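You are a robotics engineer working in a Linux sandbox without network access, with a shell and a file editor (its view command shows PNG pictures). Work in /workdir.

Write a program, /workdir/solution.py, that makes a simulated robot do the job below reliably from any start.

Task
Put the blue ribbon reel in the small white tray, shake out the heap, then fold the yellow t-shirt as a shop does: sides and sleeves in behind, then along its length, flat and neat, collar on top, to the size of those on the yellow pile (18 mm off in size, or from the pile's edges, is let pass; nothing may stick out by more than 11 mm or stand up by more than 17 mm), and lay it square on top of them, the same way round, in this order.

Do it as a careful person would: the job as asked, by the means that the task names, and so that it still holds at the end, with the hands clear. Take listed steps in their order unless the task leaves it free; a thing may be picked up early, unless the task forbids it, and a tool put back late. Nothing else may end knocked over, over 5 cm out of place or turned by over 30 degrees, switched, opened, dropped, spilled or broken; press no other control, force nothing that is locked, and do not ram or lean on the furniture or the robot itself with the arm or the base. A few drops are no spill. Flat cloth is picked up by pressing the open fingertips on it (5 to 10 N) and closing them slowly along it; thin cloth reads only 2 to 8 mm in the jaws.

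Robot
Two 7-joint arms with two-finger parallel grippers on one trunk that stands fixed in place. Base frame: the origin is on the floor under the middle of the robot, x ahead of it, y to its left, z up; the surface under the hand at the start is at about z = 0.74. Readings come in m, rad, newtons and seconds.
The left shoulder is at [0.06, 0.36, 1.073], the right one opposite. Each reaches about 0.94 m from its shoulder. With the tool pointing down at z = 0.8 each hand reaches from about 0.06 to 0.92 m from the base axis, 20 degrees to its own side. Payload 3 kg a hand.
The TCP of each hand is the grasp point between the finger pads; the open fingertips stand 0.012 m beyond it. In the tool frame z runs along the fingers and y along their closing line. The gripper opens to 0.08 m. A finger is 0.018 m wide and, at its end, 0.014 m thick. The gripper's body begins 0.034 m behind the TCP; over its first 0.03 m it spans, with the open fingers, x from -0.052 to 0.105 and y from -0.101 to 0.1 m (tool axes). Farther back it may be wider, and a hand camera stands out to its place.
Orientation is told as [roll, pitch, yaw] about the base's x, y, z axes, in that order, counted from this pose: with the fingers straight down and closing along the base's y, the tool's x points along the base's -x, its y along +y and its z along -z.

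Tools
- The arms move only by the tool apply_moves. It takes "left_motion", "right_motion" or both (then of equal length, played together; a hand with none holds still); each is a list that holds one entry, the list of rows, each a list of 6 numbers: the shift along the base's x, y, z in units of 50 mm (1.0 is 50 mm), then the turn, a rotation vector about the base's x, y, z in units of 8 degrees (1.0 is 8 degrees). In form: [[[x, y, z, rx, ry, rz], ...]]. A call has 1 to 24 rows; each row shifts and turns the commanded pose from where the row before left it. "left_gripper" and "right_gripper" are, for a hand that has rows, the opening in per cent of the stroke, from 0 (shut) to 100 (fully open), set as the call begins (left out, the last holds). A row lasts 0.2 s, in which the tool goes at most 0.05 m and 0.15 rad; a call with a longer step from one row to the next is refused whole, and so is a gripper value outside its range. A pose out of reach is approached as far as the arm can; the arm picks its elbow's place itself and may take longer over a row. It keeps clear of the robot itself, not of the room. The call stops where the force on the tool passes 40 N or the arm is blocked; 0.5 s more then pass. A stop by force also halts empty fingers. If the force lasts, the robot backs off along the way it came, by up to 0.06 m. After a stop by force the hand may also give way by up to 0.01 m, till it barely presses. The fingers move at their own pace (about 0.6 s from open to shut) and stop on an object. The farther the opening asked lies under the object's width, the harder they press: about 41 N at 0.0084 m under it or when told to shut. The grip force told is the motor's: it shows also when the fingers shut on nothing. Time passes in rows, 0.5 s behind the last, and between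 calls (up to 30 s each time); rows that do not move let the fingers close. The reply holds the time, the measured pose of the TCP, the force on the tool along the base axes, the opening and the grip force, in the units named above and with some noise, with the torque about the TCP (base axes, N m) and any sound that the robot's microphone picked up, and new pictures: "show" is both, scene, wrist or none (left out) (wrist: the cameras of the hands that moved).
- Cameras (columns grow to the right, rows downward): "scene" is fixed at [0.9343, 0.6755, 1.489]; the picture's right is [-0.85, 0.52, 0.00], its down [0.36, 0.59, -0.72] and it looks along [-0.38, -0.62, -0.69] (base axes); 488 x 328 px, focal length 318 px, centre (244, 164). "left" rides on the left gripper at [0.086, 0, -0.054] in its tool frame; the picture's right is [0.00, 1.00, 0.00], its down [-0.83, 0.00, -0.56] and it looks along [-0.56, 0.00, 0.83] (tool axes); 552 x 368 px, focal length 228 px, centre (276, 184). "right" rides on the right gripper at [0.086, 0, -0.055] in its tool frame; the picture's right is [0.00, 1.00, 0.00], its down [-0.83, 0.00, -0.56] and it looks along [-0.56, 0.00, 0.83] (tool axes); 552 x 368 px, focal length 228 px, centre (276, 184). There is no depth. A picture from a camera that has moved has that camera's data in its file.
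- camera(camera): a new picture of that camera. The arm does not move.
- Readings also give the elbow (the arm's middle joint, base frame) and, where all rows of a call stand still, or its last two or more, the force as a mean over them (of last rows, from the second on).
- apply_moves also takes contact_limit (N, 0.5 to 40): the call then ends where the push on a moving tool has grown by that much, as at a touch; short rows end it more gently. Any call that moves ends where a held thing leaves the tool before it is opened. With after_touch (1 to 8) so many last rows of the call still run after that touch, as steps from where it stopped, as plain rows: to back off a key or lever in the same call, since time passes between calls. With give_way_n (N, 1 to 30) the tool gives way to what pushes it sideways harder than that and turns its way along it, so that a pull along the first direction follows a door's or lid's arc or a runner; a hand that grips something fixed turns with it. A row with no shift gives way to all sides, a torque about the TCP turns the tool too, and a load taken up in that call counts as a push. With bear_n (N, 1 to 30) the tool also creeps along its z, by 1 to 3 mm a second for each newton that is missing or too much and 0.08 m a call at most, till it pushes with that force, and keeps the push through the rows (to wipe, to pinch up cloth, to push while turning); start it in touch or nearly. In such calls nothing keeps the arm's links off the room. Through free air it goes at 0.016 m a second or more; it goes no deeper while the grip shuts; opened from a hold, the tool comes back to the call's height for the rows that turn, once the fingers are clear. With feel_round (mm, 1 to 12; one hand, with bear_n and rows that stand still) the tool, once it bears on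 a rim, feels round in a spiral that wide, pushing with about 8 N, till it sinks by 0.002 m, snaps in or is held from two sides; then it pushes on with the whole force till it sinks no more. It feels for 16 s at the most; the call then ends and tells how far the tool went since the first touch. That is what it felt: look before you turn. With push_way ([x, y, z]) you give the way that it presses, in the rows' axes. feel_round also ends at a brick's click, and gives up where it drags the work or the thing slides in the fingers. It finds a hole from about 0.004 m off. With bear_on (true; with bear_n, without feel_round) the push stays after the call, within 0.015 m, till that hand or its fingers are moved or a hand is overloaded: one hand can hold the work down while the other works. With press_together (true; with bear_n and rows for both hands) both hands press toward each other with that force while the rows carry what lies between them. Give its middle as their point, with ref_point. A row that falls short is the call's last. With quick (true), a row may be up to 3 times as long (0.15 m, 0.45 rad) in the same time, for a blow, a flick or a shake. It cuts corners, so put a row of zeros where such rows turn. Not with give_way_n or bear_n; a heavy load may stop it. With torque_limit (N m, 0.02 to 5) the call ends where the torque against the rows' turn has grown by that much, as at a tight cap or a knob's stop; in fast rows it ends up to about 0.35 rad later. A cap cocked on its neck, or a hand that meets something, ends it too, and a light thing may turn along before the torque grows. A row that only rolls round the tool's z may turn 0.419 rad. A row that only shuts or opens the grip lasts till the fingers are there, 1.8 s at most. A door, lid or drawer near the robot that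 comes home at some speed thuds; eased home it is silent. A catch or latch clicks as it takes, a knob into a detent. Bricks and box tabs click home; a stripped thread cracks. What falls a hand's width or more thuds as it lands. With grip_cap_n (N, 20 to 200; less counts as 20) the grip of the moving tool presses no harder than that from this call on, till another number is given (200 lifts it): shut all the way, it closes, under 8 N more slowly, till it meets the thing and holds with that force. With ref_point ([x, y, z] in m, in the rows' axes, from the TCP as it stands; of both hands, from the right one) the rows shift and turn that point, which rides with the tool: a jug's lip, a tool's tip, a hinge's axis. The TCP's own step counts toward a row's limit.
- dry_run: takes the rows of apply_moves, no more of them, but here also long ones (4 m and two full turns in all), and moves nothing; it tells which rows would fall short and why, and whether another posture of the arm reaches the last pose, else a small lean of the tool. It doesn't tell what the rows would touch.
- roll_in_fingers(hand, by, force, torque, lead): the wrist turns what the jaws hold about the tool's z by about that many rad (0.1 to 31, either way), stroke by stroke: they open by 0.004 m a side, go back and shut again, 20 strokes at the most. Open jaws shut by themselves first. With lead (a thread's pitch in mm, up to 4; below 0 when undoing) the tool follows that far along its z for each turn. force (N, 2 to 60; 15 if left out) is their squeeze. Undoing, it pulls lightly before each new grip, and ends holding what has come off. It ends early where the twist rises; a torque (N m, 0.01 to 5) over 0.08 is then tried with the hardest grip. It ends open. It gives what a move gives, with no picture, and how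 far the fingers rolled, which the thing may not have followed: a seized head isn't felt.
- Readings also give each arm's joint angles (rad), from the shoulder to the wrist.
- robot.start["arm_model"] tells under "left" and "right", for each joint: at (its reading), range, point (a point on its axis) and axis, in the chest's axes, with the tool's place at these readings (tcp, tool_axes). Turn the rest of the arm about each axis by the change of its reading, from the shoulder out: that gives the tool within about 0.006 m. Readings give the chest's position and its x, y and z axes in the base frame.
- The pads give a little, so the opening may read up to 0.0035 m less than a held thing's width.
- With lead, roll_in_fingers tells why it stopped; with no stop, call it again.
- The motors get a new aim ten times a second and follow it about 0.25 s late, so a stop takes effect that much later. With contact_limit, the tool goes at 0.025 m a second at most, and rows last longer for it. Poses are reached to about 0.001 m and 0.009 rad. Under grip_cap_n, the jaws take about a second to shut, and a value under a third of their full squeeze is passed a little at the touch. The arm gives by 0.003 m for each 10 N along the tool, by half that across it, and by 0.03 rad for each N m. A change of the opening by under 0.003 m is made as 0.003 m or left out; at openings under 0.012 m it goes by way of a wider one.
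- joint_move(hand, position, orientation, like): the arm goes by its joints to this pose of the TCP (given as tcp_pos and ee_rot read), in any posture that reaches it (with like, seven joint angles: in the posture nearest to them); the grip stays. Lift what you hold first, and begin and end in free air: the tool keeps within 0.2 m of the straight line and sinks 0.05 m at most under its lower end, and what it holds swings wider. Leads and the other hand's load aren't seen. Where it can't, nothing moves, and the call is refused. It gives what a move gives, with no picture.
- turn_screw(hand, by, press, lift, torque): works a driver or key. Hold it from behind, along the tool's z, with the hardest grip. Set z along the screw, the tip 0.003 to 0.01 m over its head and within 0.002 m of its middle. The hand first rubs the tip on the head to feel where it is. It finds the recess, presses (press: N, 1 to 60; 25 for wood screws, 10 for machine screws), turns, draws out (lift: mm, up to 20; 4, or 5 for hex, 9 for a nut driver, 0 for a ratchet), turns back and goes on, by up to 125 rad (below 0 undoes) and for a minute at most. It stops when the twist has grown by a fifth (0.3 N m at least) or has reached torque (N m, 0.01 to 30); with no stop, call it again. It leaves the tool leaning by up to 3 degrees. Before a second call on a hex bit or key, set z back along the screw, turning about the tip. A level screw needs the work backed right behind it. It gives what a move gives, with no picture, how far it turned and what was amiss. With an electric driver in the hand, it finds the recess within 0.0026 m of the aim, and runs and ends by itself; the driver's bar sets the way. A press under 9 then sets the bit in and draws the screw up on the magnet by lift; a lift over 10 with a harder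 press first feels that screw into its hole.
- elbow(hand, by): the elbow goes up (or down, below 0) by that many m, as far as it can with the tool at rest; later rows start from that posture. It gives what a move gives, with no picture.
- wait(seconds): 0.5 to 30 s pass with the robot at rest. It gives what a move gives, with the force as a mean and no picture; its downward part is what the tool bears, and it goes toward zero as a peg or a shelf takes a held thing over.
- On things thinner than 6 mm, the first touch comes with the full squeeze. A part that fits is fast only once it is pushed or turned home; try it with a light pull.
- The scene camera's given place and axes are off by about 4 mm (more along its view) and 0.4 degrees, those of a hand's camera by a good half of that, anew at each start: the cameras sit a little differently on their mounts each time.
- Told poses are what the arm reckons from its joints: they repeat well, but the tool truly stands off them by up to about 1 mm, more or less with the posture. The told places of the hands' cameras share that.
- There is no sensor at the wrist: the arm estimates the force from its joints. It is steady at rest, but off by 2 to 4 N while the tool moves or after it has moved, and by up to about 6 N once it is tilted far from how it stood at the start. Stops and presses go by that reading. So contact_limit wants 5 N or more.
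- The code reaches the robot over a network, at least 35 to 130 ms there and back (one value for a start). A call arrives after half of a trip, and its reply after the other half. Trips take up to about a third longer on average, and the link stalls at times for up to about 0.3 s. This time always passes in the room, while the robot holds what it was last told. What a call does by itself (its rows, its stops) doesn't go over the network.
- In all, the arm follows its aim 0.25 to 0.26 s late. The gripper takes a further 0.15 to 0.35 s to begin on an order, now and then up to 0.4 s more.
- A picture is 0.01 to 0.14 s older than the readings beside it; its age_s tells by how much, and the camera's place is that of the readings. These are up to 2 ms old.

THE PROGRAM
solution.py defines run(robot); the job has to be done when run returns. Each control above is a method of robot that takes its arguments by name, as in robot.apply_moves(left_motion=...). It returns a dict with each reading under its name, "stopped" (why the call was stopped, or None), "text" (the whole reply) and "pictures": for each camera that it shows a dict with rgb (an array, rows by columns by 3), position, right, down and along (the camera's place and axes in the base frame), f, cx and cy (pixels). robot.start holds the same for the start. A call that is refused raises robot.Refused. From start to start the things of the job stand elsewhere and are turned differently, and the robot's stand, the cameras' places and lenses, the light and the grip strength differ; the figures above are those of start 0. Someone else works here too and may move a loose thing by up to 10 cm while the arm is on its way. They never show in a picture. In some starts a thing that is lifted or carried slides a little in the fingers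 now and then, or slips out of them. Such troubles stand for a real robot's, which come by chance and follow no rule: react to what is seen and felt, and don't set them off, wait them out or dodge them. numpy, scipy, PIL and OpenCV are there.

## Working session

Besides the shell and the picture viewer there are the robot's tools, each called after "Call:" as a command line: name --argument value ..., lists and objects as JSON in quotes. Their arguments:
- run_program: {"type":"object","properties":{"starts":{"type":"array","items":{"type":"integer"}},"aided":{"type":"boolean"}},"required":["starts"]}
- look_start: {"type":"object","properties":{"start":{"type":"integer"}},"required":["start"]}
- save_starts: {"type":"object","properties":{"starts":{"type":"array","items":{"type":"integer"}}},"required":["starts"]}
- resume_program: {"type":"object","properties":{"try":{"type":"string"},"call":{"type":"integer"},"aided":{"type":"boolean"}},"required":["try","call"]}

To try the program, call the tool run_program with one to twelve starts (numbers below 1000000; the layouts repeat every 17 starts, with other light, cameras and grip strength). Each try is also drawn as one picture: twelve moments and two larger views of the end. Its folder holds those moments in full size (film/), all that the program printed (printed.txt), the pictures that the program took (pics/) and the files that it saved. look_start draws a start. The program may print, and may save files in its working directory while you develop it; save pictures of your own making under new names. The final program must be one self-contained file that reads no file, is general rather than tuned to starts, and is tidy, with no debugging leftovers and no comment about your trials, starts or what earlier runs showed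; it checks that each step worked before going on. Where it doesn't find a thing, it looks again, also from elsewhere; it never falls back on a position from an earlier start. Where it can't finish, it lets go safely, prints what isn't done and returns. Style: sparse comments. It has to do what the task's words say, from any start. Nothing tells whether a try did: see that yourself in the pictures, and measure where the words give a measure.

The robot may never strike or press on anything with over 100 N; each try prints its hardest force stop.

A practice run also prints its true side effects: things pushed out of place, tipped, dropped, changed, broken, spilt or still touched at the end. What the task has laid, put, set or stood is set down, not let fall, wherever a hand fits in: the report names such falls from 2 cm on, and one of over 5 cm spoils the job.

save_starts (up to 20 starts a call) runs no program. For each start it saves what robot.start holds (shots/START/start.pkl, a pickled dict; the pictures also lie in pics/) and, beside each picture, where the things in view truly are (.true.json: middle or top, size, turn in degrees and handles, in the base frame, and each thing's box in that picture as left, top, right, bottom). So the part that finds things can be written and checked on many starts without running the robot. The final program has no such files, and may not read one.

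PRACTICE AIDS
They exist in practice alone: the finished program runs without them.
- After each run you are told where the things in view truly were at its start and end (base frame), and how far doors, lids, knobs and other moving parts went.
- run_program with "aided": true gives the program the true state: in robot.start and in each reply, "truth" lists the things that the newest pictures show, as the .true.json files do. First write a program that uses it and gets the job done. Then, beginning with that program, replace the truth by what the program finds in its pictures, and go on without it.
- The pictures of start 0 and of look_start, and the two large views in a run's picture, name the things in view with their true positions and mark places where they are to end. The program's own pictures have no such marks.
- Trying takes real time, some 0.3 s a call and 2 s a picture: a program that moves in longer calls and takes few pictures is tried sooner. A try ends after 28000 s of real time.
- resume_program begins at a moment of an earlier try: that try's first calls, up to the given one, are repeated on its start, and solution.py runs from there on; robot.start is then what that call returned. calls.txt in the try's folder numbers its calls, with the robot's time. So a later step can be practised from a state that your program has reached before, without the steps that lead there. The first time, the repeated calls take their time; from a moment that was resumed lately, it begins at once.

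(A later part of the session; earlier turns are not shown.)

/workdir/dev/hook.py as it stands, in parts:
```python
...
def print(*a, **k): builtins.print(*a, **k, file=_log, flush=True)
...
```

```bash
cd /workdir && grep -B3 'STOP the' runs/032_start0/log.txt | cut -c1-420 | grep '#' ; python3 - <<'E'
import pickle,numpy as np
np.set_printoptions(precision=2,suppress=True,linewidth=220)
for t,s in pickle.load(open('/workdir/runs/032_start0/rec.pkl','rb')):
    print(t,'L',np.array(s['left_joint angles']),np.array(s['left_elbow']),'R',np.array(s['right_joint angles']),np.array(s['right_elbow']))
E
```

```text
  #43 t=71.7 left_gr=0.0 right_g=0.0 l [0.376, 0.343, 1.03] [0, -10, 0] F[-0.1, 0.0, 0.1] g0.0000 r [0.551, 0.021, 1.031] [0, -10, 180] F[0.4, -2.0, -0.3] g0.0000  
  #44 t=73.6 left_gr=0.0 right_g=0.0 l [0.376, 0.202, 0.875] [0, -9, 0] F[0.5, 0.6, -0.9] g0.0000 r [0.551, 0.182, 0.87] [0, -10, 180] F[-0.1, -0.8, 0.9] g0.0000  left hand out of reach, approached as far as the arm can: row 6 (row 6: the arm would meet the other arm; short by 0.019 m and 0.017 rad)
  #52 t=0.0 dry_run 
  #53 t=96.2  l [0.378, 0.214, 0.83] [-5, -9, 1] F[1.7, 0.5, -0.4] g0.0000 r [0.552, 0.218, 0.837] [-8, -15, -178] F[1.0, -1.3, 0.5] g0.0000  left hand out of reach, approached as far as the arm can: row 4 (row 4: the arm would meet the robot's body; short by 0.007 m and 0.017 rad)
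  #84 t=0.0 dry_run 
  #85 t=176.8  l [0.377, 0.22, 0.836] [-14, -4, 1] F[-1.0, 1.0, -1.0] g0.0000 r [0.553, 0.234, 0.859] [-17, -18, -175] F[0.8, -0.5, -1.0] g0.0000  left hand out of reach, approached as far as the arm can: row 5 (row 5: joint 6, 7 at its end (1 is at the shoulder); short by 0.027 m and 0.07 rad)
  #112 t=255.8 left_gr=0.0 right_g=0.0 l [0.422, 0.342, 1.029] [0, -23, 0] F[0.3, 1.1, 0.7] g0.0000 r [0.598, 0.022, 1.03] [0, -5, -180] F[0.2, -0.8, 0.1] g0.0000  
  #113 t=259.1 left_gr=0.0 right_g=0.0 l [0.422, 0.182, 0.834] [1, -23, 0] F[-0.5, -0.7, 0.1] g0.0000 r [0.598, 0.181, 0.799] [-1, -4, -180] F[1.6, 0.5, 1.3] g0.0000  left hand out of reach, approached as far as the arm can: row 8 (row 8: joint 3, 7 at its end (1 is at the shoulder); short by 0.039 m and 0.017 rad)
  #140 t=333.6 left_gr=0.0 right_g=0.0 l [0.424, 0.396, 1.031] [0, -22, 0] F[0.1, -0.9, -0.2] g0.0000 r [0.597, 0.076, 1.03] [0, -6, -180] F[0.7, 0.1, 0.8] g0.0000  
  #141 t=336.5 left_gr=0.0 right_g=0.0 l [0.423, 0.236, 0.843] [0, -22, 0] F[-0.1, 0.1, 0.6] g0.0000 r [0.596, 0.235, 0.834] [-9, 2, -180] F[0.0, 0.3, 0.5] g0.0000  left hand out of reach, approached as far as the arm can: row 8 (row 8: joint 7 at its end (1 is at the shoulder); short by 0.009 m and 0.0 rad)
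((0.465, 0.183, 20, 8, 0.1), 'stop') L [ 0.36 -0.18  0.08  2.96 -0.25  0.22  0.68] [0.08 0.34 1.4 ] R [-1.96 -0.98  2.54  1.2   0.64  1.27 -2.61] [ 0.22 -0.1   1.19]
((0.465, 0.183, 28, 8, 0.1), 'pinch') L [-0.74  0.65  0.99  2.69 -2.04  0.62  2.07] [0.27 0.46 1.3 ] R [ 0.54  1.13  0.4   1.17 -0.29  1.03 -2.24] [ 0.32 -0.17  1.14]
((0.465, 0.183, 28, 8, 0.1), 'stop') L [-1.23  0.42  1.32  2.82 -1.45  0.33  1.46] [0.18 0.47 1.35] R [ 0.51  1.1   0.51  1.06 -0.18  1.15 -2.3 ] [ 0.32 -0.17  1.15]
((0.465, 0.183, 20, 0, 0.1), 'pinch') L [ 0.04  0.38  0.25  2.62 -1.7   0.14  1.95] [0.25 0.33 1.34] R [ 0.68  1.1   0.2   1.15 -0.07  1.03 -2.32] [ 0.3  -0.15  1.15]
((0.465, 0.183, 20, 0, 0.1), 0) L [ 0.14 -0.39  0.13  2.98 -0.01  0.48  0.27] [0.02 0.36 1.4 ] R [ 0.59  1.03  0.55  1.04 -0.43  1.01 -2.08] [ 0.29 -0.15  1.17]
((0.465, 0.183, 20, 0, 0.1), 1) L [ 0.21  0.17  0.59  2.53 -0.59  0.41  1.34] [0.17 0.29 1.37] R [ 0.02  0.64  0.66  1.84 -0.34  0.94 -2.32] [ 0.3  -0.3   1.29]
((0.465, 0.183, 20, 0, 0.1), 2) L [ 0.87  1.05  0.48  1.17 -0.69  1.01  1.49] [0.23 0.1  1.17] R [-0.56  0.39  0.57  2.29 -0.32  0.71 -2.88] [ 0.24 -0.42  1.34]
((0.465, 0.183, 28, 0, 0.1), 'pinch') L [-1.77 -0.59  2.32  2.85 -0.53 -0.45  1.21] [0.16 0.15 1.31] R [ 0.49  1.16  0.5   1.14 -0.39  1.06 -2.19] [ 0.32 -0.17  1.13]
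((0.465, 0.183, 28, 0, 0.1), 0) L [-2.    0.65  2.07  2.91 -0.97  0.79  0.93] [0.06 0.54 1.35] R [ 0.56  1.05  0.57  1.03 -0.37  1.01 -2.13] [ 0.3  -0.16  1.17]
((0.465, 0.183, 28, 0, 0.1), 1) L [-1.44 -0.21  2.33  2.57 -0.14  0.28  1.04] [0.1  0.23 1.37] R [ 0.06  0.65  0.61  1.8  -0.25  1.01 -2.38] [ 0.3  -0.3   1.28]
((0.465, 0.183, 28, 0, 0.1), 2) L [-1.73 -0.99  2.81  1.24  0.06  0.86  1.2 ] [0.13 0.06 1.18] R [-0.47  0.41  0.49  2.24 -0.26  0.8  -2.93] [ 0.25 -0.41  1.33]
((0.465, 0.183, 20, 16, 0.1), 'pinch') L [-2.31 -0.37  2.88  2.85 -0.01 -0.2   0.6 ] [0.2  0.24 1.34] R [ 0.45  1.18  0.57  1.14 -0.47  1.09 -2.15] [ 0.33 -0.18  1.13]
((0.465, 0.183, 20, 16, 0.1), 'stop') L [-2.13 -0.38  2.19  2.61 -1.88 -0.57  2.08] [0.2  0.26 1.35] R [ 0.37  1.18  0.77  1.04 -0.3   1.14 -2.3 ] [ 0.33 -0.19  1.14]
((0.51, 0.183, 20, 8, 0.1), 'pinch') L [-1.81 -0.67  2.29  2.74 -0.62 -0.46  1.28] [0.18 0.14 1.29] R [ 0.65  1.11  0.22  1.14 -0.27  0.89 -2.22] [ 0.3  -0.15  1.14]
((0.51, 0.183, 20, 8, 0.1), 0) L [-2.    0.52  1.94  2.88 -1.11  0.41  0.97] [0.07 0.51 1.36] R [ 0.69  1.02  0.3   1.03 -0.26  0.81 -2.18] [ 0.28 -0.14  1.17]
((0.51, 0.183, 20, 8, 0.1), 1) L [-0.17  0.33  0.84  2.46 -0.8   0.32  1.39] [0.22 0.33 1.35] R [ 0.2   0.64  0.4   1.75 -0.03  0.88 -2.6 ] [ 0.3  -0.28  1.28]
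((0.51, 0.183, 20, 8, 0.1), 2) L [ 0.7   1.1   0.64  1.19 -0.86  0.89  1.52] [0.27 0.12 1.16] R [-0.28  0.45  0.28  2.13  0.02  0.75 -3.19] [ 0.27 -0.4   1.32]
((0.51, 0.183, 28, 8, 0.1), 'pinch') L [-1.81 -0.67  2.32  2.76 -0.49 -0.48  1.17] [0.18 0.14 1.29] R [ 0.52  1.21  0.45  1.03 -0.43  1.02 -2.21] [ 0.32 -0.17  1.12]
((0.51, 0.183, 28, 8, 0.1), 0) L [-1.99  0.53  1.92  2.88 -1.12  0.42  0.98] [0.07 0.52 1.36] R [ 0.53  1.08  0.55  1.02 -0.39  0.83 -2.18] [ 0.31 -0.16  1.16]
((0.51, 0.183, 28, 8, 0.1), 1) L [-1.51 -0.3   2.4   2.52  0.53  0.16  0.44] [0.11 0.21 1.36] R [-0.01  0.74  0.65  1.7  -0.22  0.97 -2.49] [ 0.32 -0.31  1.26]
((0.51, 0.183, 28, 8, 0.1), 2) L [-1.58 -1.1   2.49  1.25  0.57  0.76  0.92] [0.11 0.05 1.16] R [-0.58  0.55  0.59  2.06 -0.21  0.88 -3.03] [ 0.27 -0.44  1.31]
((0.51, 0.183, 28, 0, 0.1), 'stop') L [-2.54 -0.15  2.85  2.64 -1.75  0.09  2.06] [0.18 0.31 1.37] R [ 0.4   1.21  0.67  1.03 -0.64  1.13 -2.13] [ 0.33 -0.19  1.12]
((0.51, 0.13, 28, 8, 0.1), 'pinch') L [-1.97 -0.52  2.52  2.67 -0.51 -0.23  1.18] [0.19 0.18 1.31] R [ 0.3   1.22  0.67  1.14 -0.56  1.13 -2.21] [ 0.35 -0.22  1.12]
((0.51, 0.13, 28, 8, 0.1), 0) L [-1.82  0.46  1.9   2.85 -1.32  0.35  1.31] [0.11 0.49 1.37] R [ 0.39  1.09  0.74  1.03 -0.54  1.1  -2.15] [ 0.32 -0.19  1.16]
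((0.51, 0.13, 28, 8, 0.1), 1) L [-0.1   0.47  0.89  2.31 -1.08  0.46  1.67] [0.26 0.31 1.33] R [-0.3   0.79  0.88  1.79 -0.42  1.   -2.43] [ 0.33 -0.38  1.26]
((0.51, 0.13, 28, 8, 0.1), 2) L [ 0.84  1.23  0.62  0.96 -1.17  0.89  1.71] [0.24 0.09 1.11] R [-0.96  0.62  0.85  2.16 -0.51  0.72 -2.92] [ 0.24 -0.51  1.3 ]
((0.54, 0.183, 28, 8, 0.1), 'pinch') L [-2.   -0.6   2.48  2.72 -0.29 -0.43  0.92] [0.2  0.17 1.3 ] R [ 0.31  1.36  0.83  1.   -0.91  1.01 -2.08] [ 0.35 -0.2   1.08]
((0.54, 0.183, 28, 8, 0.1), 0) L [-2.55  0.17  2.8   2.96  0.34 -0.09 -0.07] [0.1  0.37 1.4 ] R [ 0.34  1.27  0.96  0.98 -0.92  0.81 -2.04] [ 0.34 -0.19  1.12]
((0.54, 0.183, 28, 8, 0.1), 1) L [-1.76 -0.3   2.58  2.46  0.38  0.17  0.51] [0.13 0.21 1.35] R [-0.27  1.1   1.08  1.51 -0.72  1.2  -2.26] [ 0.37 -0.37  1.18]
((0.54, 0.183, 28, 8, 0.1), 2) L [-1.67 -1.14  2.52  1.15  0.53  0.78  0.91] [0.14 0.05 1.14] R [-0.98  0.98  1.09  1.9  -0.79  1.14 -2.68] [ 0.28 -0.55  1.22]
((0.51, 0.235, 28, 8, 0.1), 'stop') L [-2.6  -0.11  2.74  2.68 -1.91  0.02  2.06] [0.17 0.33 1.38] R [ 0.52  1.14  0.53  1.04 -0.48  0.95 -2.15] [ 0.32 -0.17  1.14]
```

```bash
cd /workdir && grep -A3 '^    left' runs/029_start0/log.txt | tail -16 | cut -c1-200; for f in 22 23 24 25 26 27 28; do echo "--- e$f"; grep -v '^ *#' dev/e$f.py 2>/dev/null | cut -c1-230 | head -32; done
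```

```text
    left [[0, -23], [-4, -23], [-8, -23], [-8, -23], [-8, -23], [-8, -13], [-8, -13], [-8, -13], [-8, -13], [-8, -13]]
    right [[7, -4], [9, -2], [17, -5], [27, -13], [13, -2], [8, 13], [8, 13], [8, 13], [8, 13], [8, 13]]
1 0.54 0.195 V 26 every row is in reach
  #11 t=12.3 left_gr=100.0 right_g=100.0 l [0.48, 0.358, 1.22] [0, 10, 0] F[0.0, 1.1, -0.7] g0.0800 r [0.48, 0.039, 1.221] [0, 10, 0] F[1.4, -1.0, 0.2] g0.0800  
    left [[0, -8], [-4, -8], [-12, -6], [-21, -17], [-9, -3], [-8, 4], [-8, 4], [-8, 4], [-8, 4], [-8, 4]]
    right [[0, -16], [4, -16], [7, -8], [7, -7], [8, -10], [8, -4], [8, -4], [8, -4], [8, -4], [8, -4]]
-1 0.49 -0.23 V 8 every row is in reach
    left [[-2, -5], [-4, -4], [-14, -5], [-23, -14], [-11, -1], [-8, 7], [-8, 7], [-8, 7], [-8, 7], [-8, 7]]
    right [[0, -17], [4, -18], [6, -8], [7, -7], [7, -10], [8, -7], [8, -7], [8, -7], [8, -7], [8, -7]]
-1 0.49 -0.23 V 14 right hand would fall short: row 10, 11, 12, 13, 14, 15, 16 (row 10: joint 6, 7 at its end (1 is at the shoulder); short by 0.072 m and 0.035 rad; another posture of the arm reaches
    left [[-5, -2], [-6, -1], [-14, -4], [-24, -12], [-13, 2], [-8, 10], [-8, 10], [-8, 10], [-8, 10], [-8, 10]]
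    right [[0, -18], [4, -19], [5, -8], [7, -7], [7, -10], [8, -10], [8, -10], [8, -10], [8, -10], [8, -10]]
-1 0.49 -0.23 V 20 right hand would fall short: row 9 (row 9: the arm would meet the robot's body; short by 0.027 m and 0.07 rad; another posture of the arm reaches the last pose)
    left [[-7, 1], [-8, 2], [-15, -3], [-26, -10], [-15, 3], [-8, 13], [-8, 13], [-8, 13], [-8, 13], [-8, 13]]
    right [[0, -18], [4, -20], [4, -8], [6, -7], [6, -10], [8, -13], [8, -13], [8, -13], [8, -13], [8, -13]]
-1 0.49 -0.23 V 26 right hand would fall short: row 9, 16 (row 9: the arm would meet the robot's body; short by 0.027 m and 0.07 rad; another posture of the arm reaches the last pose)
--- e22
def run(robot):
    job = resume(robot); arms = job.arms; _n[0] += 135
    try:
        box = Box(np.array([0.573, -0.029]), 90.3, np.array([0.49, 0.21]))
        angle = wrap(box.yaw); mid = box.centre
        def apart(st, d): return {h: (p + [0, d * SIDE[h], 0], r) for h, (p, r) in st.items()}
        def approach(v): return [apart(bar(at(mid, 1.05), 0.175, angle / 2, 0, 0, v), 0.16), apart(bar(at(mid, 0.87), 0.175, angle, 0, 0, v), 0.13), bar(at(mid, 0.86), 0.175, angle, 0, 0, v)]
        def tilt(st, t): return {h: (p, turned(0, t, -90 * SIDE[h]) * r) for h, (p, r) in st.items()}
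        def lift(v, o):
            t, early = o
            return [tilt(bar(at(mid + [0, sh * early / 30], zz), 0.178, angle - early * k, 0, 0, v), t * k) for zz, k, sh in ((0.76, 0, 0), (0.84, 0.4, 0), (0.92, 0.8, 0.02), (1.01, 1, 0.04))] + [tilt(bar(at(mid + (np.array([0.6, 
        v = 14
        for z in ((8, 0), (14, 0), (0, 15), (8, 15), (14, 25), (20, 30)):
            print(z)
            if dry(job, approach(v) + lift(v, z)): break
        arms.move({h: [st[h] for st in approach(v)] for h in HANDS}, 60)
        arms.pinch(bar(at(mid, TABLE + TIP), 0.175, angle, 0, 0, v), 60, clear=0.025)
        job.move_pair(lift(v, z)[1:4], 0.03)
        arms.picture('scene')
        job.move_pair(lift(v, z)[4:], 0.03)
        arms.picture('scene')
        job.move_pair([bar(np.array([x, job.zone, z]), 0.178, 0, lean, 0, 8) for x, z, lean in ((0.72, 1.0, 0), (0.69, 0.97, 0), (0.57, 0.86, 5), (0.48, 0.795, 15), (0.45, 0.782, 22))], 0.025)
        arms.picture('scene')
        stroke_off(job, np.array([-1.0, 0]), 45)
        look(job, 'packet', folded(folded(SHIRT, 1), -1))
        job.park('left')
        arms.move({'right': [(np.array([0.65, job.zone, 0.92]), turned(0, 0))]}); arms.picture('right'); arms.picture('scene')
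    except Trouble as t:
        print('TROUBLE', t); arms.picture('scene')
--- e23
def run(robot):
    job = resume(robot); arms = job.arms; _n[0] += 135
    try:
        mid = np.array([0.573, -0.029 - 0.006]); u = np.array([0, -1.0])
        st = tandem(at(mid, TABLE + TIP), 0.175, 90.3)
        tandem_approach(job, st, 55)
        arms.pinch(st, 55, clear=0.025)
        path = [tandem(at(mid + u * d, z), 0.177, 90.3, 14, t) for d, z, t in ((-0.005, 0.79, (0, 0)), (-0.05, 0.86, (2, -4)), (-0.1, 0.91, (4, -10)))]
        job.move_pair(path, 0.03)
        arms.picture('scene')
        path = [tandem(at(mid + u * d, z), 0.177, 90.3, 14, t) for d, z, t in ((-0.03, 0.915, (6, -8)), (0.09, 0.90, (10, -8)))]
        job.move_pair(path, 0.03)
        arms.picture('scene')
        path = [tandem(at(mid + u * d, z), 0.177, 90.3, 14, t) for d, z, t in ((0.18, 0.855, (10, -8)), (0.25, 0.80, (10, -8)), (0.27, 0.782, (10, -8)))]
        job.move_pair(path, 0.03)
        arms.picture('scene')
        arms.grip(HANDS, 40)
        arms.move({h: [(arms.position(h) + at(u * 0.02, 0.005), None), (arms.position(h) + at(u * 0.02, 0.05), None)] for h in HANDS}, step=0.03)
        leave(job)
        closeup(job, 'packet', -0.15)
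        arms.picture('scene')
    except Trouble as t:
        print('TROUBLE', t); arms.picture('scene')
--- e24
def run(robot):
    job = resume(robot); arms = job.arms; _n[0] += 150
    try:
        leave(job)
        mask, box = closeup(job, 'packet', -0.15)
        survey_packet(job, 'packet', box.centre)
        job.views(-0.05)
    except Trouble as t:
        print('TROUBLE', t); arms.picture('scene')
--- e25
def run(robot):
    job = resume(robot); arms = job.arms; _n[0] += 166
    try:
        mid = np.array([0.5665, -0.125]); u = np.array([0, -1.0])
        st = tandem(at(mid, TABLE + TIP), 0.177, 90, 14, (6, 6))
        tandem_approach(job, st, 80)
        arms.pinch(st, 80, clear=0.032, force=10)
        arms.picture('scene')
        path = [tandem(at(mid + u * d, z), 0.179, 90, 14, t) for d, z, t in ((0.0, 0.79, (6, 6)), (0.02, 0.87, (6, 0)), (0.05, 0.95, (8, -8)), (0.06, 1.02, (8, -8)))]
        job.move_pair(path, 0.03)
        arms.picture('scene')
        def tilt(st, t): return {h: (p, turned(0, t, -90 * SIDE[h]) * r) for h, (p, r) in st.items()}
        a = mid + u * 0.06; b = np.array([0.45, -0.03])
        job.move_pair([tilt(bar(at(a + (b - a) * p, 1.03), 0.179, 90 * (1 - p), 0, 0, 14), 8 * (1 - p)) for p in (0.2, 0.4, 0.7, 1)], 0.03)
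        arms.picture('scene')
        job.move_pair([bar(np.array([x, -0.03, z]), 0.179, 0, lean, 180, 14) for x, z, lean in ((0.45, 0.985, 0), (0.49, 0.945, 0), (0.58, 0.87, 0), (0.655, 0.80, 0), (0.68, 0.778, 0))], 0.025)
        arms.picture('scene')
        arms.grip(HANDS, 40)
        u = np.array([1.0, 0])
        arms.move({h: [(arms.position(h) + at(u * 0.045, 0.0), None), (arms.position(h) + at(u * 0.045, 0.05), None)] for h in HANDS}, step=0.03)
        leave(job)
        survey_packet(job, 'packet', np.array([0.57, -0.03]))
    except Trouble as t:
        print('TROUBLE', t); arms.picture('scene')
--- e26
def run(robot):
    job = resume(robot); arms = job.arms; _n[0] += 147
    try:
        centre = np.array([0.573, -0.195])
        def st(c, a, z=0.785):
            k = a / 90
            return tandem(at(c - 0.11 * heading(a), z), 0.177, a, 14, (10 * k, -8 * k))
        job.move_pair([st(centre, a) for a in (90, 75, 60, 45, 30, 15, 0)], 0.02)
        arms.picture('scene')
        job.move_pair([st(centre + [0, 0.18], 0)], 0.02)
        arms.picture('scene')
        job.move_pair([st(centre + [0.16, 0.18], 0)], 0.02)
        arms.picture('scene')
        arms.grip(HANDS, 40)
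        u = np.array([-1.0, 0])
        arms.move({h: [(arms.position(h) + at(u * 0.02, 0.005), None), (arms.position(h) + at(u * 0.02, 0.05), None)] for h in HANDS}, step=0.03)
        leave(job)
        survey_packet(job, 'packet', centre + [0.16, 0.18])
    except Trouble as t:
        print('TROUBLE', t); arms.picture('scene')
--- e27
def run(robot):
    job = resume(robot); arms = job.arms; _n[0] += 147
    try:
        def st(x, y, z, a): return holdbar(np.array([x, y, z]), 0.177, a, 14, 8 * abs(a) / 90)
        A = [st(0.573, -0.27, 0.86, 90), st(0.58, -0.23, 0.895, 90), st(0.6, -0.18, 0.895, 60), st(0.61, -0.11, 0.895, 20), st(0.61, -0.02, 0.895, -10)]
        B = [st(0.61, 0.15, 0.895, -20), st(0.61, 0.33, 0.895, -15), st(0.60, 0.41, 0.895, 10)]
        Cc = [st(0.52, 0.40, 0.895, 0), st(0.43, 0.398, 0.87, -3), st(0.369, 0.401, 0.832, -3)]
        dry(job, A + B + Cc)
        for part in (A, B, Cc):
            job.move_pair(part, 0.025)
            arms.picture('scene'); arms.picture('right')
        arms.grip(HANDS, 40)
        u = np.array([-1.0, 0])
        arms.move({h: [(arms.position(h) + at(u * 0.02, 0.005), None), (arms.position(h) + at(u * 0.02, 0.08), None)] for h in HANDS}, step=0.03)
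        arms.move({'right': [(np.array([0.42, 0.0, 1.0]), turned(30))]})
        stereo_pair(job, 'packet', np.array([0.479, 0.396]), 'left', 1.05)
    except Trouble as t:
        print('TROUBLE', t); arms.picture('scene')
--- e28
```

```bash
cd /workdir && cat > dev/kin.py <<'E'
import numpy as np,pickle
from scipy.spatial.transform import Rotation as Ro
def dh(a,d,al,th):
    c,s,ca,sa=np.cos(th),np.sin(th),np.cos(al),np.sin(al)
    return np.array([[c,-s,0,a],[s*ca,c*ca,-sa,-d*sa],[s*sa,c*sa,ca,d*ca],[0,0,0,1]])
P=np.pi/2
DH=[(0,.333,0),(0,0,-P),(0,.316,P),(.0825,0,P),(-.0825,0,-P*1),(0,0,P),(.088,0,P)]
DH[4]=(-.0825,.384,-P)
def panda(q): # readings -> panda joints
    return np.array([-q[0],q[1],-q[2],-q[3],-q[4],np.pi/2+ (q[5]-1.04057)*SG6+OFF6,np.pi/4-q[6]*SG7])
SG6,SG7,OFF6=-1,1,2.37784-0.27698-np.pi/2
M=pickle.load(open('/workdir/shots/0/start.pkl','rb'))['arm_model']
def frames0(hand):
    m=M[hand]; return np.array(m['at']),np.array(m['point'])+[0,0,1.073],np.array(m['axis'])
def fk(hand,q):
    at,pt,ax=frames0(hand); T=np.eye(4); Ts=[]
    for i in range(7):
        R=Ro.from_rotvec(ax[i]*(q[i]-at[i])).as_matrix(); A=np.eye(4); A[:3,:3]=R; A[:3,3]=pt[i]-R@pt[i]; T=T@A; Ts.append(T)
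    m=M[hand]; tcp=T[:3,:3]@(np.array(m['tcp'])+[0,0,1.073])+T[:3,3]; R=T[:3,:3]@np.array(m['tool_axes']).T
    pts=np.array([Ts[i][:3,:3]@pt[i]+Ts[i][:3,3] for i in range(7)]); axs=np.array([Ts[i][:3,:3]@ax[i] for i in range(7)])
    return tcp,R,pts,axs
def caps(hand,q):
    tcp,R,p,a=fk(hand,q); z=R[:,2]; x=R[:,0]; y=R[:,1]; w=p[4]; f=-a[4]; s=a[5]
    top=tcp-z*0.2104
    return {'fore':(w-f*.31,w-f*.21,.06),'fork':(w-f*.2+s*.08,w-f*.06+s*.08,.028),'cap':(w+s*.0,w+s*.07,.05),'wrist':(w-s*.015,w+s*.02,.05),'l6':(w,top,.045),'l7':(top-z*.045,top+z*.1,.045),
            'hand':(tcp-z*.065-y*.075,tcp-z*.065+y*.075,.032),'elbow':(p[3]-a[3]*.06,p[3]+a[3]*.06,.06)}
def segd(a,b,c,d):
    t=np.linspace(0,1,12)[:,None]; A=a+(b-a)*t; B=c+(d-c)*t
    return np.linalg.norm(A[:,None]-B[None],axis=-1).min()
def clear(ql,qr):
    L,R=caps('left',ql),caps('right',qr)
    return min((segd(l[0],l[1],r[0],r[1])-l[2]-r[2],kl,kr) for kl,l in L.items() for kr,r in R.items())
R0=np.diag([-1,1,-1.])
def ik(hand,point,rot,q=None):
    sh=np.array([.06,.36 if hand=='left' else -.36]); b=np.arctan2(*(point[:2]-sh)[::-1]); Rg=rot.as_matrix()@R0
    if q is None:
        yaw=rot.as_euler('zyx')[0]; j7=(yaw-b+0.8+np.pi)%(2*np.pi)-np.pi-0.8
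        q=np.array([-b,0.3,0,2,0,0.8,j7])
    q=q.copy()
    for it in range(60):
        tcp,R,p,a=fk(hand,q); e=np.r_[point-tcp,.3*Ro.from_matrix(Rg@R.T).as_rotvec(),-.3*q[2]]
        J=np.vstack([np.cross(a,tcp-p).T,.3*a.T,.3*np.eye(7)[2]])
        if np.abs(e).max()<3e-4: break
        d=np.linalg.solve(J.T@J+1e-4*np.eye(7),J.T@e); q+=d/max(1,np.abs(d).max()/.3); q[3]=max(q[3],.5)
    return q,np.linalg.norm(e[:3])
if __name__=='__main__':
    np.set_printoptions(precision=2,suppress=True,linewidth=220)
    for t,s in pickle.load(open('/workdir/runs/032_start0/rec.pkl','rb')):
        ql,qr=np.array(s['left_joint angles']),np.array(s['right_joint angles'])
        c=clear(ql,qr); q2,e=ik('left',np.array(s['left_tcp_pos']),Ro.from_euler('xyz',s['left_ee_rot'])); q3,e3=ik('right',np.array(s['right_tcp_pos']),Ro.from_euler('xyz',s['right_ee_rot']))
        print(t,'%.3f %s %s'%c,'err %.3f'%np.linalg.norm(fk('left',ql)[0]-s['left_tcp_pos']),q2,'%.3f'%e,q3,'%.3f'%e3,'%.3f'%clear(q2,q3)[0])
E
python3 dev/kin.py
```

```text
((0.465, 0.183, 20, 8, 0.1), 'stop') 0.040 l7 cap err 0.001 [ 0.43 -0.17  0.    2.95 -0.3   0.22  0.71] 0.000 [0.81 0.88 0.   1.22 0.14 1.16 3.89] 0.000 0.042
((0.465, 0.183, 28, 8, 0.1), 'pinch') 0.001 cap cap err 0.001 [ 0.39  0.36  0.    2.58 -2.21  0.15  2.58] 0.000 [0.81 1.08 0.   1.17 0.15 1.01 3.86] 0.000 -0.039
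((0.465, 0.183, 28, 8, 0.1), 'stop') 0.075 l7 cap err 0.000 [ 0.57  0.03  0.    2.95  0.57 -0.02  0.02] 0.000 [0.8  1.04 0.   1.05 0.32 1.16 3.79] 0.000 0.067
((0.465, 0.183, 20, 0, 0.1), 'pinch') -0.020 cap cap err 0.000 [ 0.3   0.37  0.    2.61 -1.69  0.05  1.98] 0.000 [0.81 1.08 0.   1.15 0.15 1.03 3.87] 0.000 -0.033
((0.465, 0.183, 20, 0, 0.1), 0) 0.011 l7 cap err 0.000 [ 0.25 -0.38 -0.    2.98 -0.11  0.49  0.35] 0.000 [0.9  0.96 0.   1.05 0.12 0.97 3.98] 0.000 -0.007
((0.465, 0.183, 20, 0, 0.1), 1) 0.046 l7 cap err 0.001 [ 0.83  0.14  0.    2.54 -0.37  0.36  1.18] 0.000 [ 0.61  0.53 -0.    1.85  0.13  0.91 -2.62] 0.000 0.042
((0.465, 0.183, 20, 0, 0.1), 2) -0.005 cap cap err 0.001 [ 1.18  0.98  0.    1.2  -0.2   0.91  1.29] 0.000 [ 0.03  0.33  0.    2.3   0.01  0.68 -3.12] 0.000 0.020
((0.465, 0.183, 28, 0, 0.1), 'pinch') 0.075 l7 cap err 0.001 [ 0.38  0.36  0.    2.57 -2.21  0.14  2.59] 0.000 [0.81 1.09 0.   1.15 0.15 1.03 3.87] 0.000 -0.040
((0.465, 0.183, 28, 0, 0.1), 0) 0.023 l7 cap err 0.000 [ 0.25 -0.38 -0.    2.98 -0.15  0.5   0.37] 0.000 [0.88 0.97 0.   1.04 0.2  0.99 3.92] 0.000 0.004
((0.465, 0.183, 28, 0, 0.1), 1) 0.072 l7 cap err 0.001 [ 0.83  0.15  0.    2.54 -0.57  0.34  1.35] 0.000 [ 0.6   0.55 -0.    1.8   0.17  1.   -2.65] 0.000 0.044
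((0.465, 0.183, 28, 0, 0.1), 2) 0.055 cap cap err 0.001 [ 1.19  0.96  0.    1.24 -0.3   0.88  1.37] 0.000 [ 0.03  0.36  0.    2.24  0.01  0.78 -3.12] 0.000 0.042
((0.465, 0.183, 20, 16, 0.1), 'pinch') 0.051 l7 cap err 0.001 [ 0.29  0.37  0.    2.62 -1.69  0.05  1.98] 0.000 [0.81 1.08 0.   1.15 0.15 1.03 3.87] 0.000 -0.030
((0.465, 0.183, 20, 16, 0.1), 'stop') 0.031 cap fork err 0.001 [ 0.54 -0.01 -0.    2.88  1.09  0.18 -0.52] 0.000 [0.79 1.03 0.   1.03 0.47 1.17 3.68] 0.000 0.085
((0.51, 0.183, 20, 8, 0.1), 'pinch') 0.039 l7 cap err 0.001 [ 0.35  0.41 -0.    2.48 -2.2   0.15  2.54] 0.000 [ 0.79  1.1   0.    1.15 -0.02  0.88 -2.33] 0.000 -0.061
((0.51, 0.183, 20, 8, 0.1), 0) 0.030 l7 fork err 0.000 [ 0.23 -0.27 -0.    2.97  0.19  0.18  0.07] 0.000 [ 0.87  1.   -0.    1.04  0.07  0.8   3.97] 0.000 0.018
((0.51, 0.183, 20, 8, 0.1), 1) 0.051 l7 cap err 0.000 [ 0.77  0.2  -0.    2.52 -0.08  0.21  0.86] 0.000 [ 0.55  0.6  -0.    1.75  0.27  0.9  -2.79] 0.000 0.051
((0.51, 0.183, 20, 8, 0.1), 2) 0.029 cap cap err 0.001 [ 1.11  0.98  0.    1.24 -0.15  0.73  1.22] 0.000 [ 0.    0.43 -0.    2.13  0.2   0.76 -3.31] 0.000 0.063
((0.51, 0.183, 28, 8, 0.1), 'pinch') 0.064 l7 cap err 0.001 [ 0.36  0.4  -0.    2.48 -2.26  0.18  2.6 ] 0.000 [ 0.78  1.15  0.    1.05  0.08  0.97 -2.41] 0.000 -0.044
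((0.51, 0.183, 28, 8, 0.1), 0) 0.045 hand cap err 0.001 [ 0.24 -0.27 -0.    2.97  0.22  0.17  0.06] 0.000 [ 0.85  1.   -0.    1.03  0.23  0.8   3.85] 0.000 0.033
((0.51, 0.183, 28, 8, 0.1), 1) 0.079 l7 cap err 0.000 [ 0.73  0.2  -0.    2.53 -0.42  0.15  1.16] 0.000 [ 0.54  0.62 -0.    1.69  0.29  0.98 -2.79] 0.000 0.078
((0.51, 0.183, 28, 8, 0.1), 2) 0.091 l7 cap err 0.001 [ 1.12  0.96  0.    1.27 -0.24  0.69  1.31] 0.000 [-0.01  0.46 -0.    2.06  0.18  0.88 -3.29] 0.000 0.082
((0.51, 0.183, 28, 0, 0.1), 'stop') 0.021 cap cap err 0.001 [ 0.31  0.14  0.    2.65 -1.75  0.13  2.03] 0.000 [ 0.78  1.08  0.    1.07  0.07  1.04 -2.4 ] 0.000 -0.001
((0.51, 0.13, 28, 8, 0.1), 'pinch') 0.077 l7 cap err 0.000 [ 0.42  0.43  0.    2.46 -1.76  0.12  2.17] 0.000 [ 0.71  1.08  0.    1.16  0.15  1.05 -2.51] 0.000 -0.031
((0.51, 0.13, 28, 8, 0.1), 0) 0.071 l7 cap err 0.000 [ 0.33 -0.22  0.    2.98 -0.09  0.04  0.45] 0.000 [0.8  0.95 0.   1.05 0.19 1.04 3.84] 0.000 0.054
((0.51, 0.13, 28, 8, 0.1), 1) 0.072 cap cap err 0.001 [ 0.82  0.28  0.    2.39 -0.38  0.22  1.19] 0.000 [ 0.47  0.56  0.    1.8   0.28  0.96 -2.87] 0.000 0.081
((0.51, 0.13, 28, 8, 0.1), 2) 0.046 cap cap err 0.001 [ 1.16  1.12  0.    1.02 -0.5   0.69  1.53] 0.000 [-0.09  0.41 -0.    2.18  0.22  0.66 -3.42] 0.000 0.070
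((0.54, 0.183, 28, 8, 0.1), 'pinch') 0.056 l7 cap err 0.001 [ 0.32  0.43 -0.    2.42 -2.22  0.16  2.51] 0.000 [ 0.76  1.16  0.    1.05  0.08  0.84 -2.44] 0.000 -0.049
((0.54, 0.183, 28, 8, 0.1), 0) 0.039 hand cap err 0.001 [ 0.4  -0.14 -0.    2.88  1.01 -0.04 -0.58] 0.000 [0.83 1.02 0.   1.03 0.27 0.66 3.79] 0.000 0.032
((0.54, 0.183, 28, 8, 0.1), 1) 0.092 l7 cap err 0.001 [ 0.7   0.25 -0.    2.46 -0.34  0.17  1.05] 0.000 [ 0.51  0.7  -0.    1.55  0.27  1.06 -2.8 ] 0.000 0.080
((0.54, 0.183, 28, 8, 0.1), 2) 0.080 l7 cap err 0.001 [ 1.08  1.02  0.    1.17 -0.23  0.73  1.26] 0.000 [-0.    0.53 -0.    1.94  0.17  0.92 -3.28] 0.000 0.086
((0.51, 0.235, 28, 8, 0.1), 'stop') 0.025 cap cap err 0.001 [ 0.14  0.09  0.    2.69 -1.88  0.06  2.02] 0.000 [0.82 1.06 0.   1.06 0.1  0.9  3.9 ] 0.000 0.006
```

```bash
cd /workdir && sed -i 's/f=-a\[4\]; s=a\[5\]/f=-a[4]; s=-a[5]/' dev/kin.py && python3 dev/kin.py | sed 's/err.*//' | cut -c1-90 | paste - - | column -t -s$'\t'
```

```text
bash: column: command not found
```

```bash
cd /workdir && python3 dev/kin.py | sed 's/err.*//' | cut -c1-90 | paste - -
```

```text
((0.465, 0.183, 20, 8, 0.1), 'stop') 0.074 l7 wrist 	((0.465, 0.183, 28, 8, 0.1), 'pinch') 0.107 wrist wrist 
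((0.465, 0.183, 28, 8, 0.1), 'stop') 0.122 l7 wrist 	((0.465, 0.183, 20, 0, 0.1), 'pinch') 0.082 wrist wrist 
((0.465, 0.183, 20, 0, 0.1), 0) 0.065 l7 wrist 	((0.465, 0.183, 20, 0, 0.1), 1) 0.091 l7 wrist 
((0.465, 0.183, 20, 0, 0.1), 2) 0.063 l7 wrist 	((0.465, 0.183, 28, 0, 0.1), 'pinch') 0.121 l7 wrist 
((0.465, 0.183, 28, 0, 0.1), 0) 0.076 l7 wrist 	((0.465, 0.183, 28, 0, 0.1), 1) 0.111 l7 wrist 
((0.465, 0.183, 28, 0, 0.1), 2) 0.090 l7 wrist 	((0.465, 0.183, 20, 16, 0.1), 'pinch') 0.101 l7 wrist 
((0.465, 0.183, 20, 16, 0.1), 'stop') 0.102 wrist hand 	((0.51, 0.183, 20, 8, 0.1), 'pinch') 0.087 l7 wrist 
((0.51, 0.183, 20, 8, 0.1), 0) 0.063 hand wrist 	((0.51, 0.183, 20, 8, 0.1), 1) 0.092 l7 wrist 
((0.51, 0.183, 20, 8, 0.1), 2) 0.071 l7 wrist 	((0.51, 0.183, 28, 8, 0.1), 'pinch') 0.111 l7 wrist 
((0.51, 0.183, 28, 8, 0.1), 0) 0.079 hand wrist 	((0.51, 0.183, 28, 8, 0.1), 1) 0.120 l7 wrist 
((0.51, 0.183, 28, 8, 0.1), 2) 0.101 l7 wrist 	((0.51, 0.183, 28, 0, 0.1), 'stop') 0.106 l7 wrist 
((0.51, 0.13, 28, 8, 0.1), 'pinch') 0.122 l7 wrist 	((0.51, 0.13, 28, 8, 0.1), 0) 0.111 hand wrist 
((0.51, 0.13, 28, 8, 0.1), 1) 0.125 l7 wrist 	((0.51, 0.13, 28, 8, 0.1), 2) 0.098 l7 wrist 
((0.54, 0.183, 28, 8, 0.1), 'pinch') 0.107 l7 wrist 	((0.54, 0.183, 28, 8, 0.1), 0) 0.082 hand wrist 
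((0.54, 0.183, 28, 8, 0.1), 1) 0.137 l7 wrist 	((0.54, 0.183, 28, 8, 0.1), 2) 0.112 l7 wrist 
((0.51, 0.235, 28, 8, 0.1), 'stop') 0.098 l7 wrist 	
```

```bash
cd /workdir && cat > dev/tmap.py <<'E'
import numpy as np
np.set_printoptions(linewidth=220,precision=1,suppress=True)
def arm(hand,p,LX,LY):
    # LX: wrist towards +x, LY: wrist towards +y (deg)
    up=np.stack([np.sin(np.radians(LX)),np.sin(np.radians(LY)),0*LX],-1); up[:,2]=np.sqrt(1-(up**2).sum(1))
    sh=np.array([.06,.36 if hand=='left' else -.36,1.073]); top=p+.2104*up; d=top-sh; ax=-(d*up).sum(1); r=d+ax[:,None]*up; rad=np.linalg.norm(r,axis=1); w=top-.088*r/rad[:,None]
    span=np.hypot(ax,rad-.088); j6=np.arctan2(rad-.088,ax)-np.arccos(np.clip((span**2+.0476)/(.786*span),-1,1))-.21
    y=np.array([0,1.,0])-up*up[:,1:2]
    pts=[(w,.05),((w+top)/2,.045),(top+up*.045,.045),(top,.045),(top-up*.05,.045),(top-up*.1,.045),(p+up*.065+y*.075,.032),(p+up*.065-y*.075,.032),(p+up*.065,.032)]
    return span,j6,pts
def best(x,y,z,far,side_max,sp=.175):
    near='left' if far=='right' else 'right'
    LX,LY=[a.ravel()*1.0 for a in np.meshgrid(np.arange(-26,27,2),np.arange(-side_max,side_max+1,4) if side_max else [0])]
    out=[]
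    for h,dx in ((far,sp/2),(near,-sp/2)):
        span,j6,pts=arm(h,np.array([x+dx,y,z]),LX,LY)
        m=np.min([(span-.245)/.03,(.715-span)/.015,(j6-.05)/.2],0); out.append((m,pts))
    c=np.min([np.linalg.norm(a[:,None]-b[None],axis=-1)-ra-rb for a,ra in out[0][1] for b,rb in out[1][1]],0)
    m=np.minimum(np.minimum(out[0][0][:,None],out[1][0][None]),(c-.06)/.012)
    s=np.minimum(m,1.5)-1e-3*((LX**2+2*LY**2)[:,None]+(LX**2+2*LY**2)[None])**.5
    i,j=np.unravel_index(s.argmax(),s.shape)
    return m[i,j],(LX[i],LY[i],LX[j],LY[j])
if __name__=='__main__':
  ys=np.arange(-.45,.46,.1)
  for name,z,sm in (('pinch',.755,0),('apex',.91,24),('end',.83,12)):
    print(name,'far=left  y:',ys*100)
    for x in (.46,.5,.54,.58):
        print('  x',x,' '.join('%4.1f(%3d%4d|%3d%4d)'%(m,*l) for m,l in (best(x,y,z,'left',sm) for y in ys)))
E
python3 dev/tmap.py
```

```text
pinch far=left  y: [-45. -35. -25. -15.  -5.   5.  15.  25.  35.  45.]
  x 0.46 -7.5(-26   0|  0   0) -2.4(-18   0|-10   0) -0.3(  8   0|  2   0)  1.2( 24   0| 10   0)  1.4( 26   0|  8   0)  1.5( 22   0|  2   0)  1.6( 14   0| -8   0)  1.5( 14   0| -8   0)  1.9( 12   0|-12   0) -3.3(  0   0|-26   0)
  x 0.5 -8.7(-26   0|  0   0) -3.1(-26   0|-14   0) -0.8(  0   0| -4   0)  0.8( 16   0|  4   0)  1.5( 24   0|  6   0)  1.6( 20   0|  0   0)  1.6( 12   0|-10   0)  2.0( 12   0|-12   0)  1.5(  8   0|-16   0) -4.1(  0   0|-26   0)
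  x 0.54 -10.1(-26   0|  0   0) -4.5(-26   0|-10   0) -1.3(-10   0|-12   0)  0.3( 10   0| -2   0)  1.6( 22   0|  4   0)  1.6( 18   0| -2   0)  1.7( 10   0|-12   0)  2.0( 12   0|-12   0)  1.1(  0   0|-26   0) -5.0(  0   0|-26   0)
  x 0.58 -11.5(-26   0|  0   0) -6.1(-26   0| -4   0) -1.9(-18   0|-18   0) -0.2(  0   0|-10   0)  1.0( 14   0| -4   0)  1.5( 14   0| -6   0)  1.7( 10   0|-12   0)  2.0( 12   0|-12   0) -0.0(  0   0|-26   0) -6.0(  0   0|-26   0)
apex far=left  y: [-45. -35. -25. -15.  -5.   5.  15.  25.  35.  45.]
  x 0.46 -2.6(-26  24|  0   0)  0.9( -4  24| 10 -20)  1.6( 12  12| 14  -8)  1.6( 12   4|  0   0)  1.7(  8   0| -8   0)  1.5(  8   0|-10   0)  1.7( 10   0|-10  -4)  1.5( 14   0| -8   0)  1.9( 12   0|-12   0)  1.5(  4   0|-16 -24)
  x 0.5 -4.0(-26  24|  0   0)  0.5(-14  24| -4 -24)  1.5(  2  12|  4  -8)  1.5(  6   0| -8   0)  1.7(  8   0| -8  -4)  1.7(  8   0|-10  -4)  1.6( 10   0|-10  -4)  1.5( 14   0| -8   0)  1.8( 12   0|-12   0)  1.2(  0   0|-26 -24)
  x 0.54 -5.4(-26  24|  0   0) -0.2(-24  24|-18 -24)  1.5( -2  20| -6   0)  1.7(  6   4| -8   0)  1.7(  8   0| -8  -4)  1.5(  8   0|-10  -4)  1.5( 12   0| -8  -4)  1.6( 10   0|-12  -4)  1.6( 12   0|-12  -4)  0.2(  0   0|-26 -24)
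  x 0.58 -6.9(-26  24|  0   0) -1.7(-26  24|-20 -16)  1.0( -8  24| -8 -24)  1.5(  4  12| -4  -4)  1.7(  8   0|-10   0)  1.7( 10   0|-10   0)  1.8( 10   0|-12   0)  1.5( 10   0|-12  -4)  1.5(  8   0|-16  -8) -0.9(  0   0|-26 -24)
end far=left  y: [-45. -35. -25. -15.  -5.   5.  15.  25.  35.  45.]
  x 0.46 -4.8(-26  12| -4   0) -0.3(-12  12|  2 -12)  1.6( 12  12| 16 -12)  1.5( 14   4|  0   4)  1.6( 14   0| -4   4)  1.5( 14   0| -4   0)  1.6( 10   0|-10  -4)  1.5( 14   0| -8   0)  1.9( 12   0|-12   0) -0.3(  0   0|-26 -12)
  x 0.5 -6.1(-26  12|  0   0) -1.0(-20  12|-14   0)  1.5(  0  12|  6 -12)  1.6( 16   0|  0   4)  1.6( 12   0| -6   4)  1.5( 10   4| -8   0)  1.6( 10   0|-10  -4)  1.6( 10   0|-12  -4)  1.8( 12   0|-12   0) -1.1(  0   0|-26 -12)
  x 0.54 -7.4(-26  12|  0   0) -2.0(-26  12|-20   4)  0.7( -6  12| -2 -12)  1.5( 12   8|  2  -4)  1.5( 12   4| -4   0)  1.6( 10   0|-10   0)  1.8( 10   0|-12   0)  1.5( 10   0|-12  -4)  1.7( 10   0|-14  -4) -2.1(  0   0|-26 -12)
  x 0.58 -8.9(-26  12|  0   0) -3.6(-26  12| -8   0) -0.2(-12  12|-10  -4)  1.5(  4  12|  2 -12)  1.6( 12   0| -6   0)  1.7( 10   0|-10   0)  1.7( 10   0|-12   0)  1.5( 10   0|-12  -4)  1.5(  6   0|-18  -8) -3.1(  0   0|-26 -12)
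```

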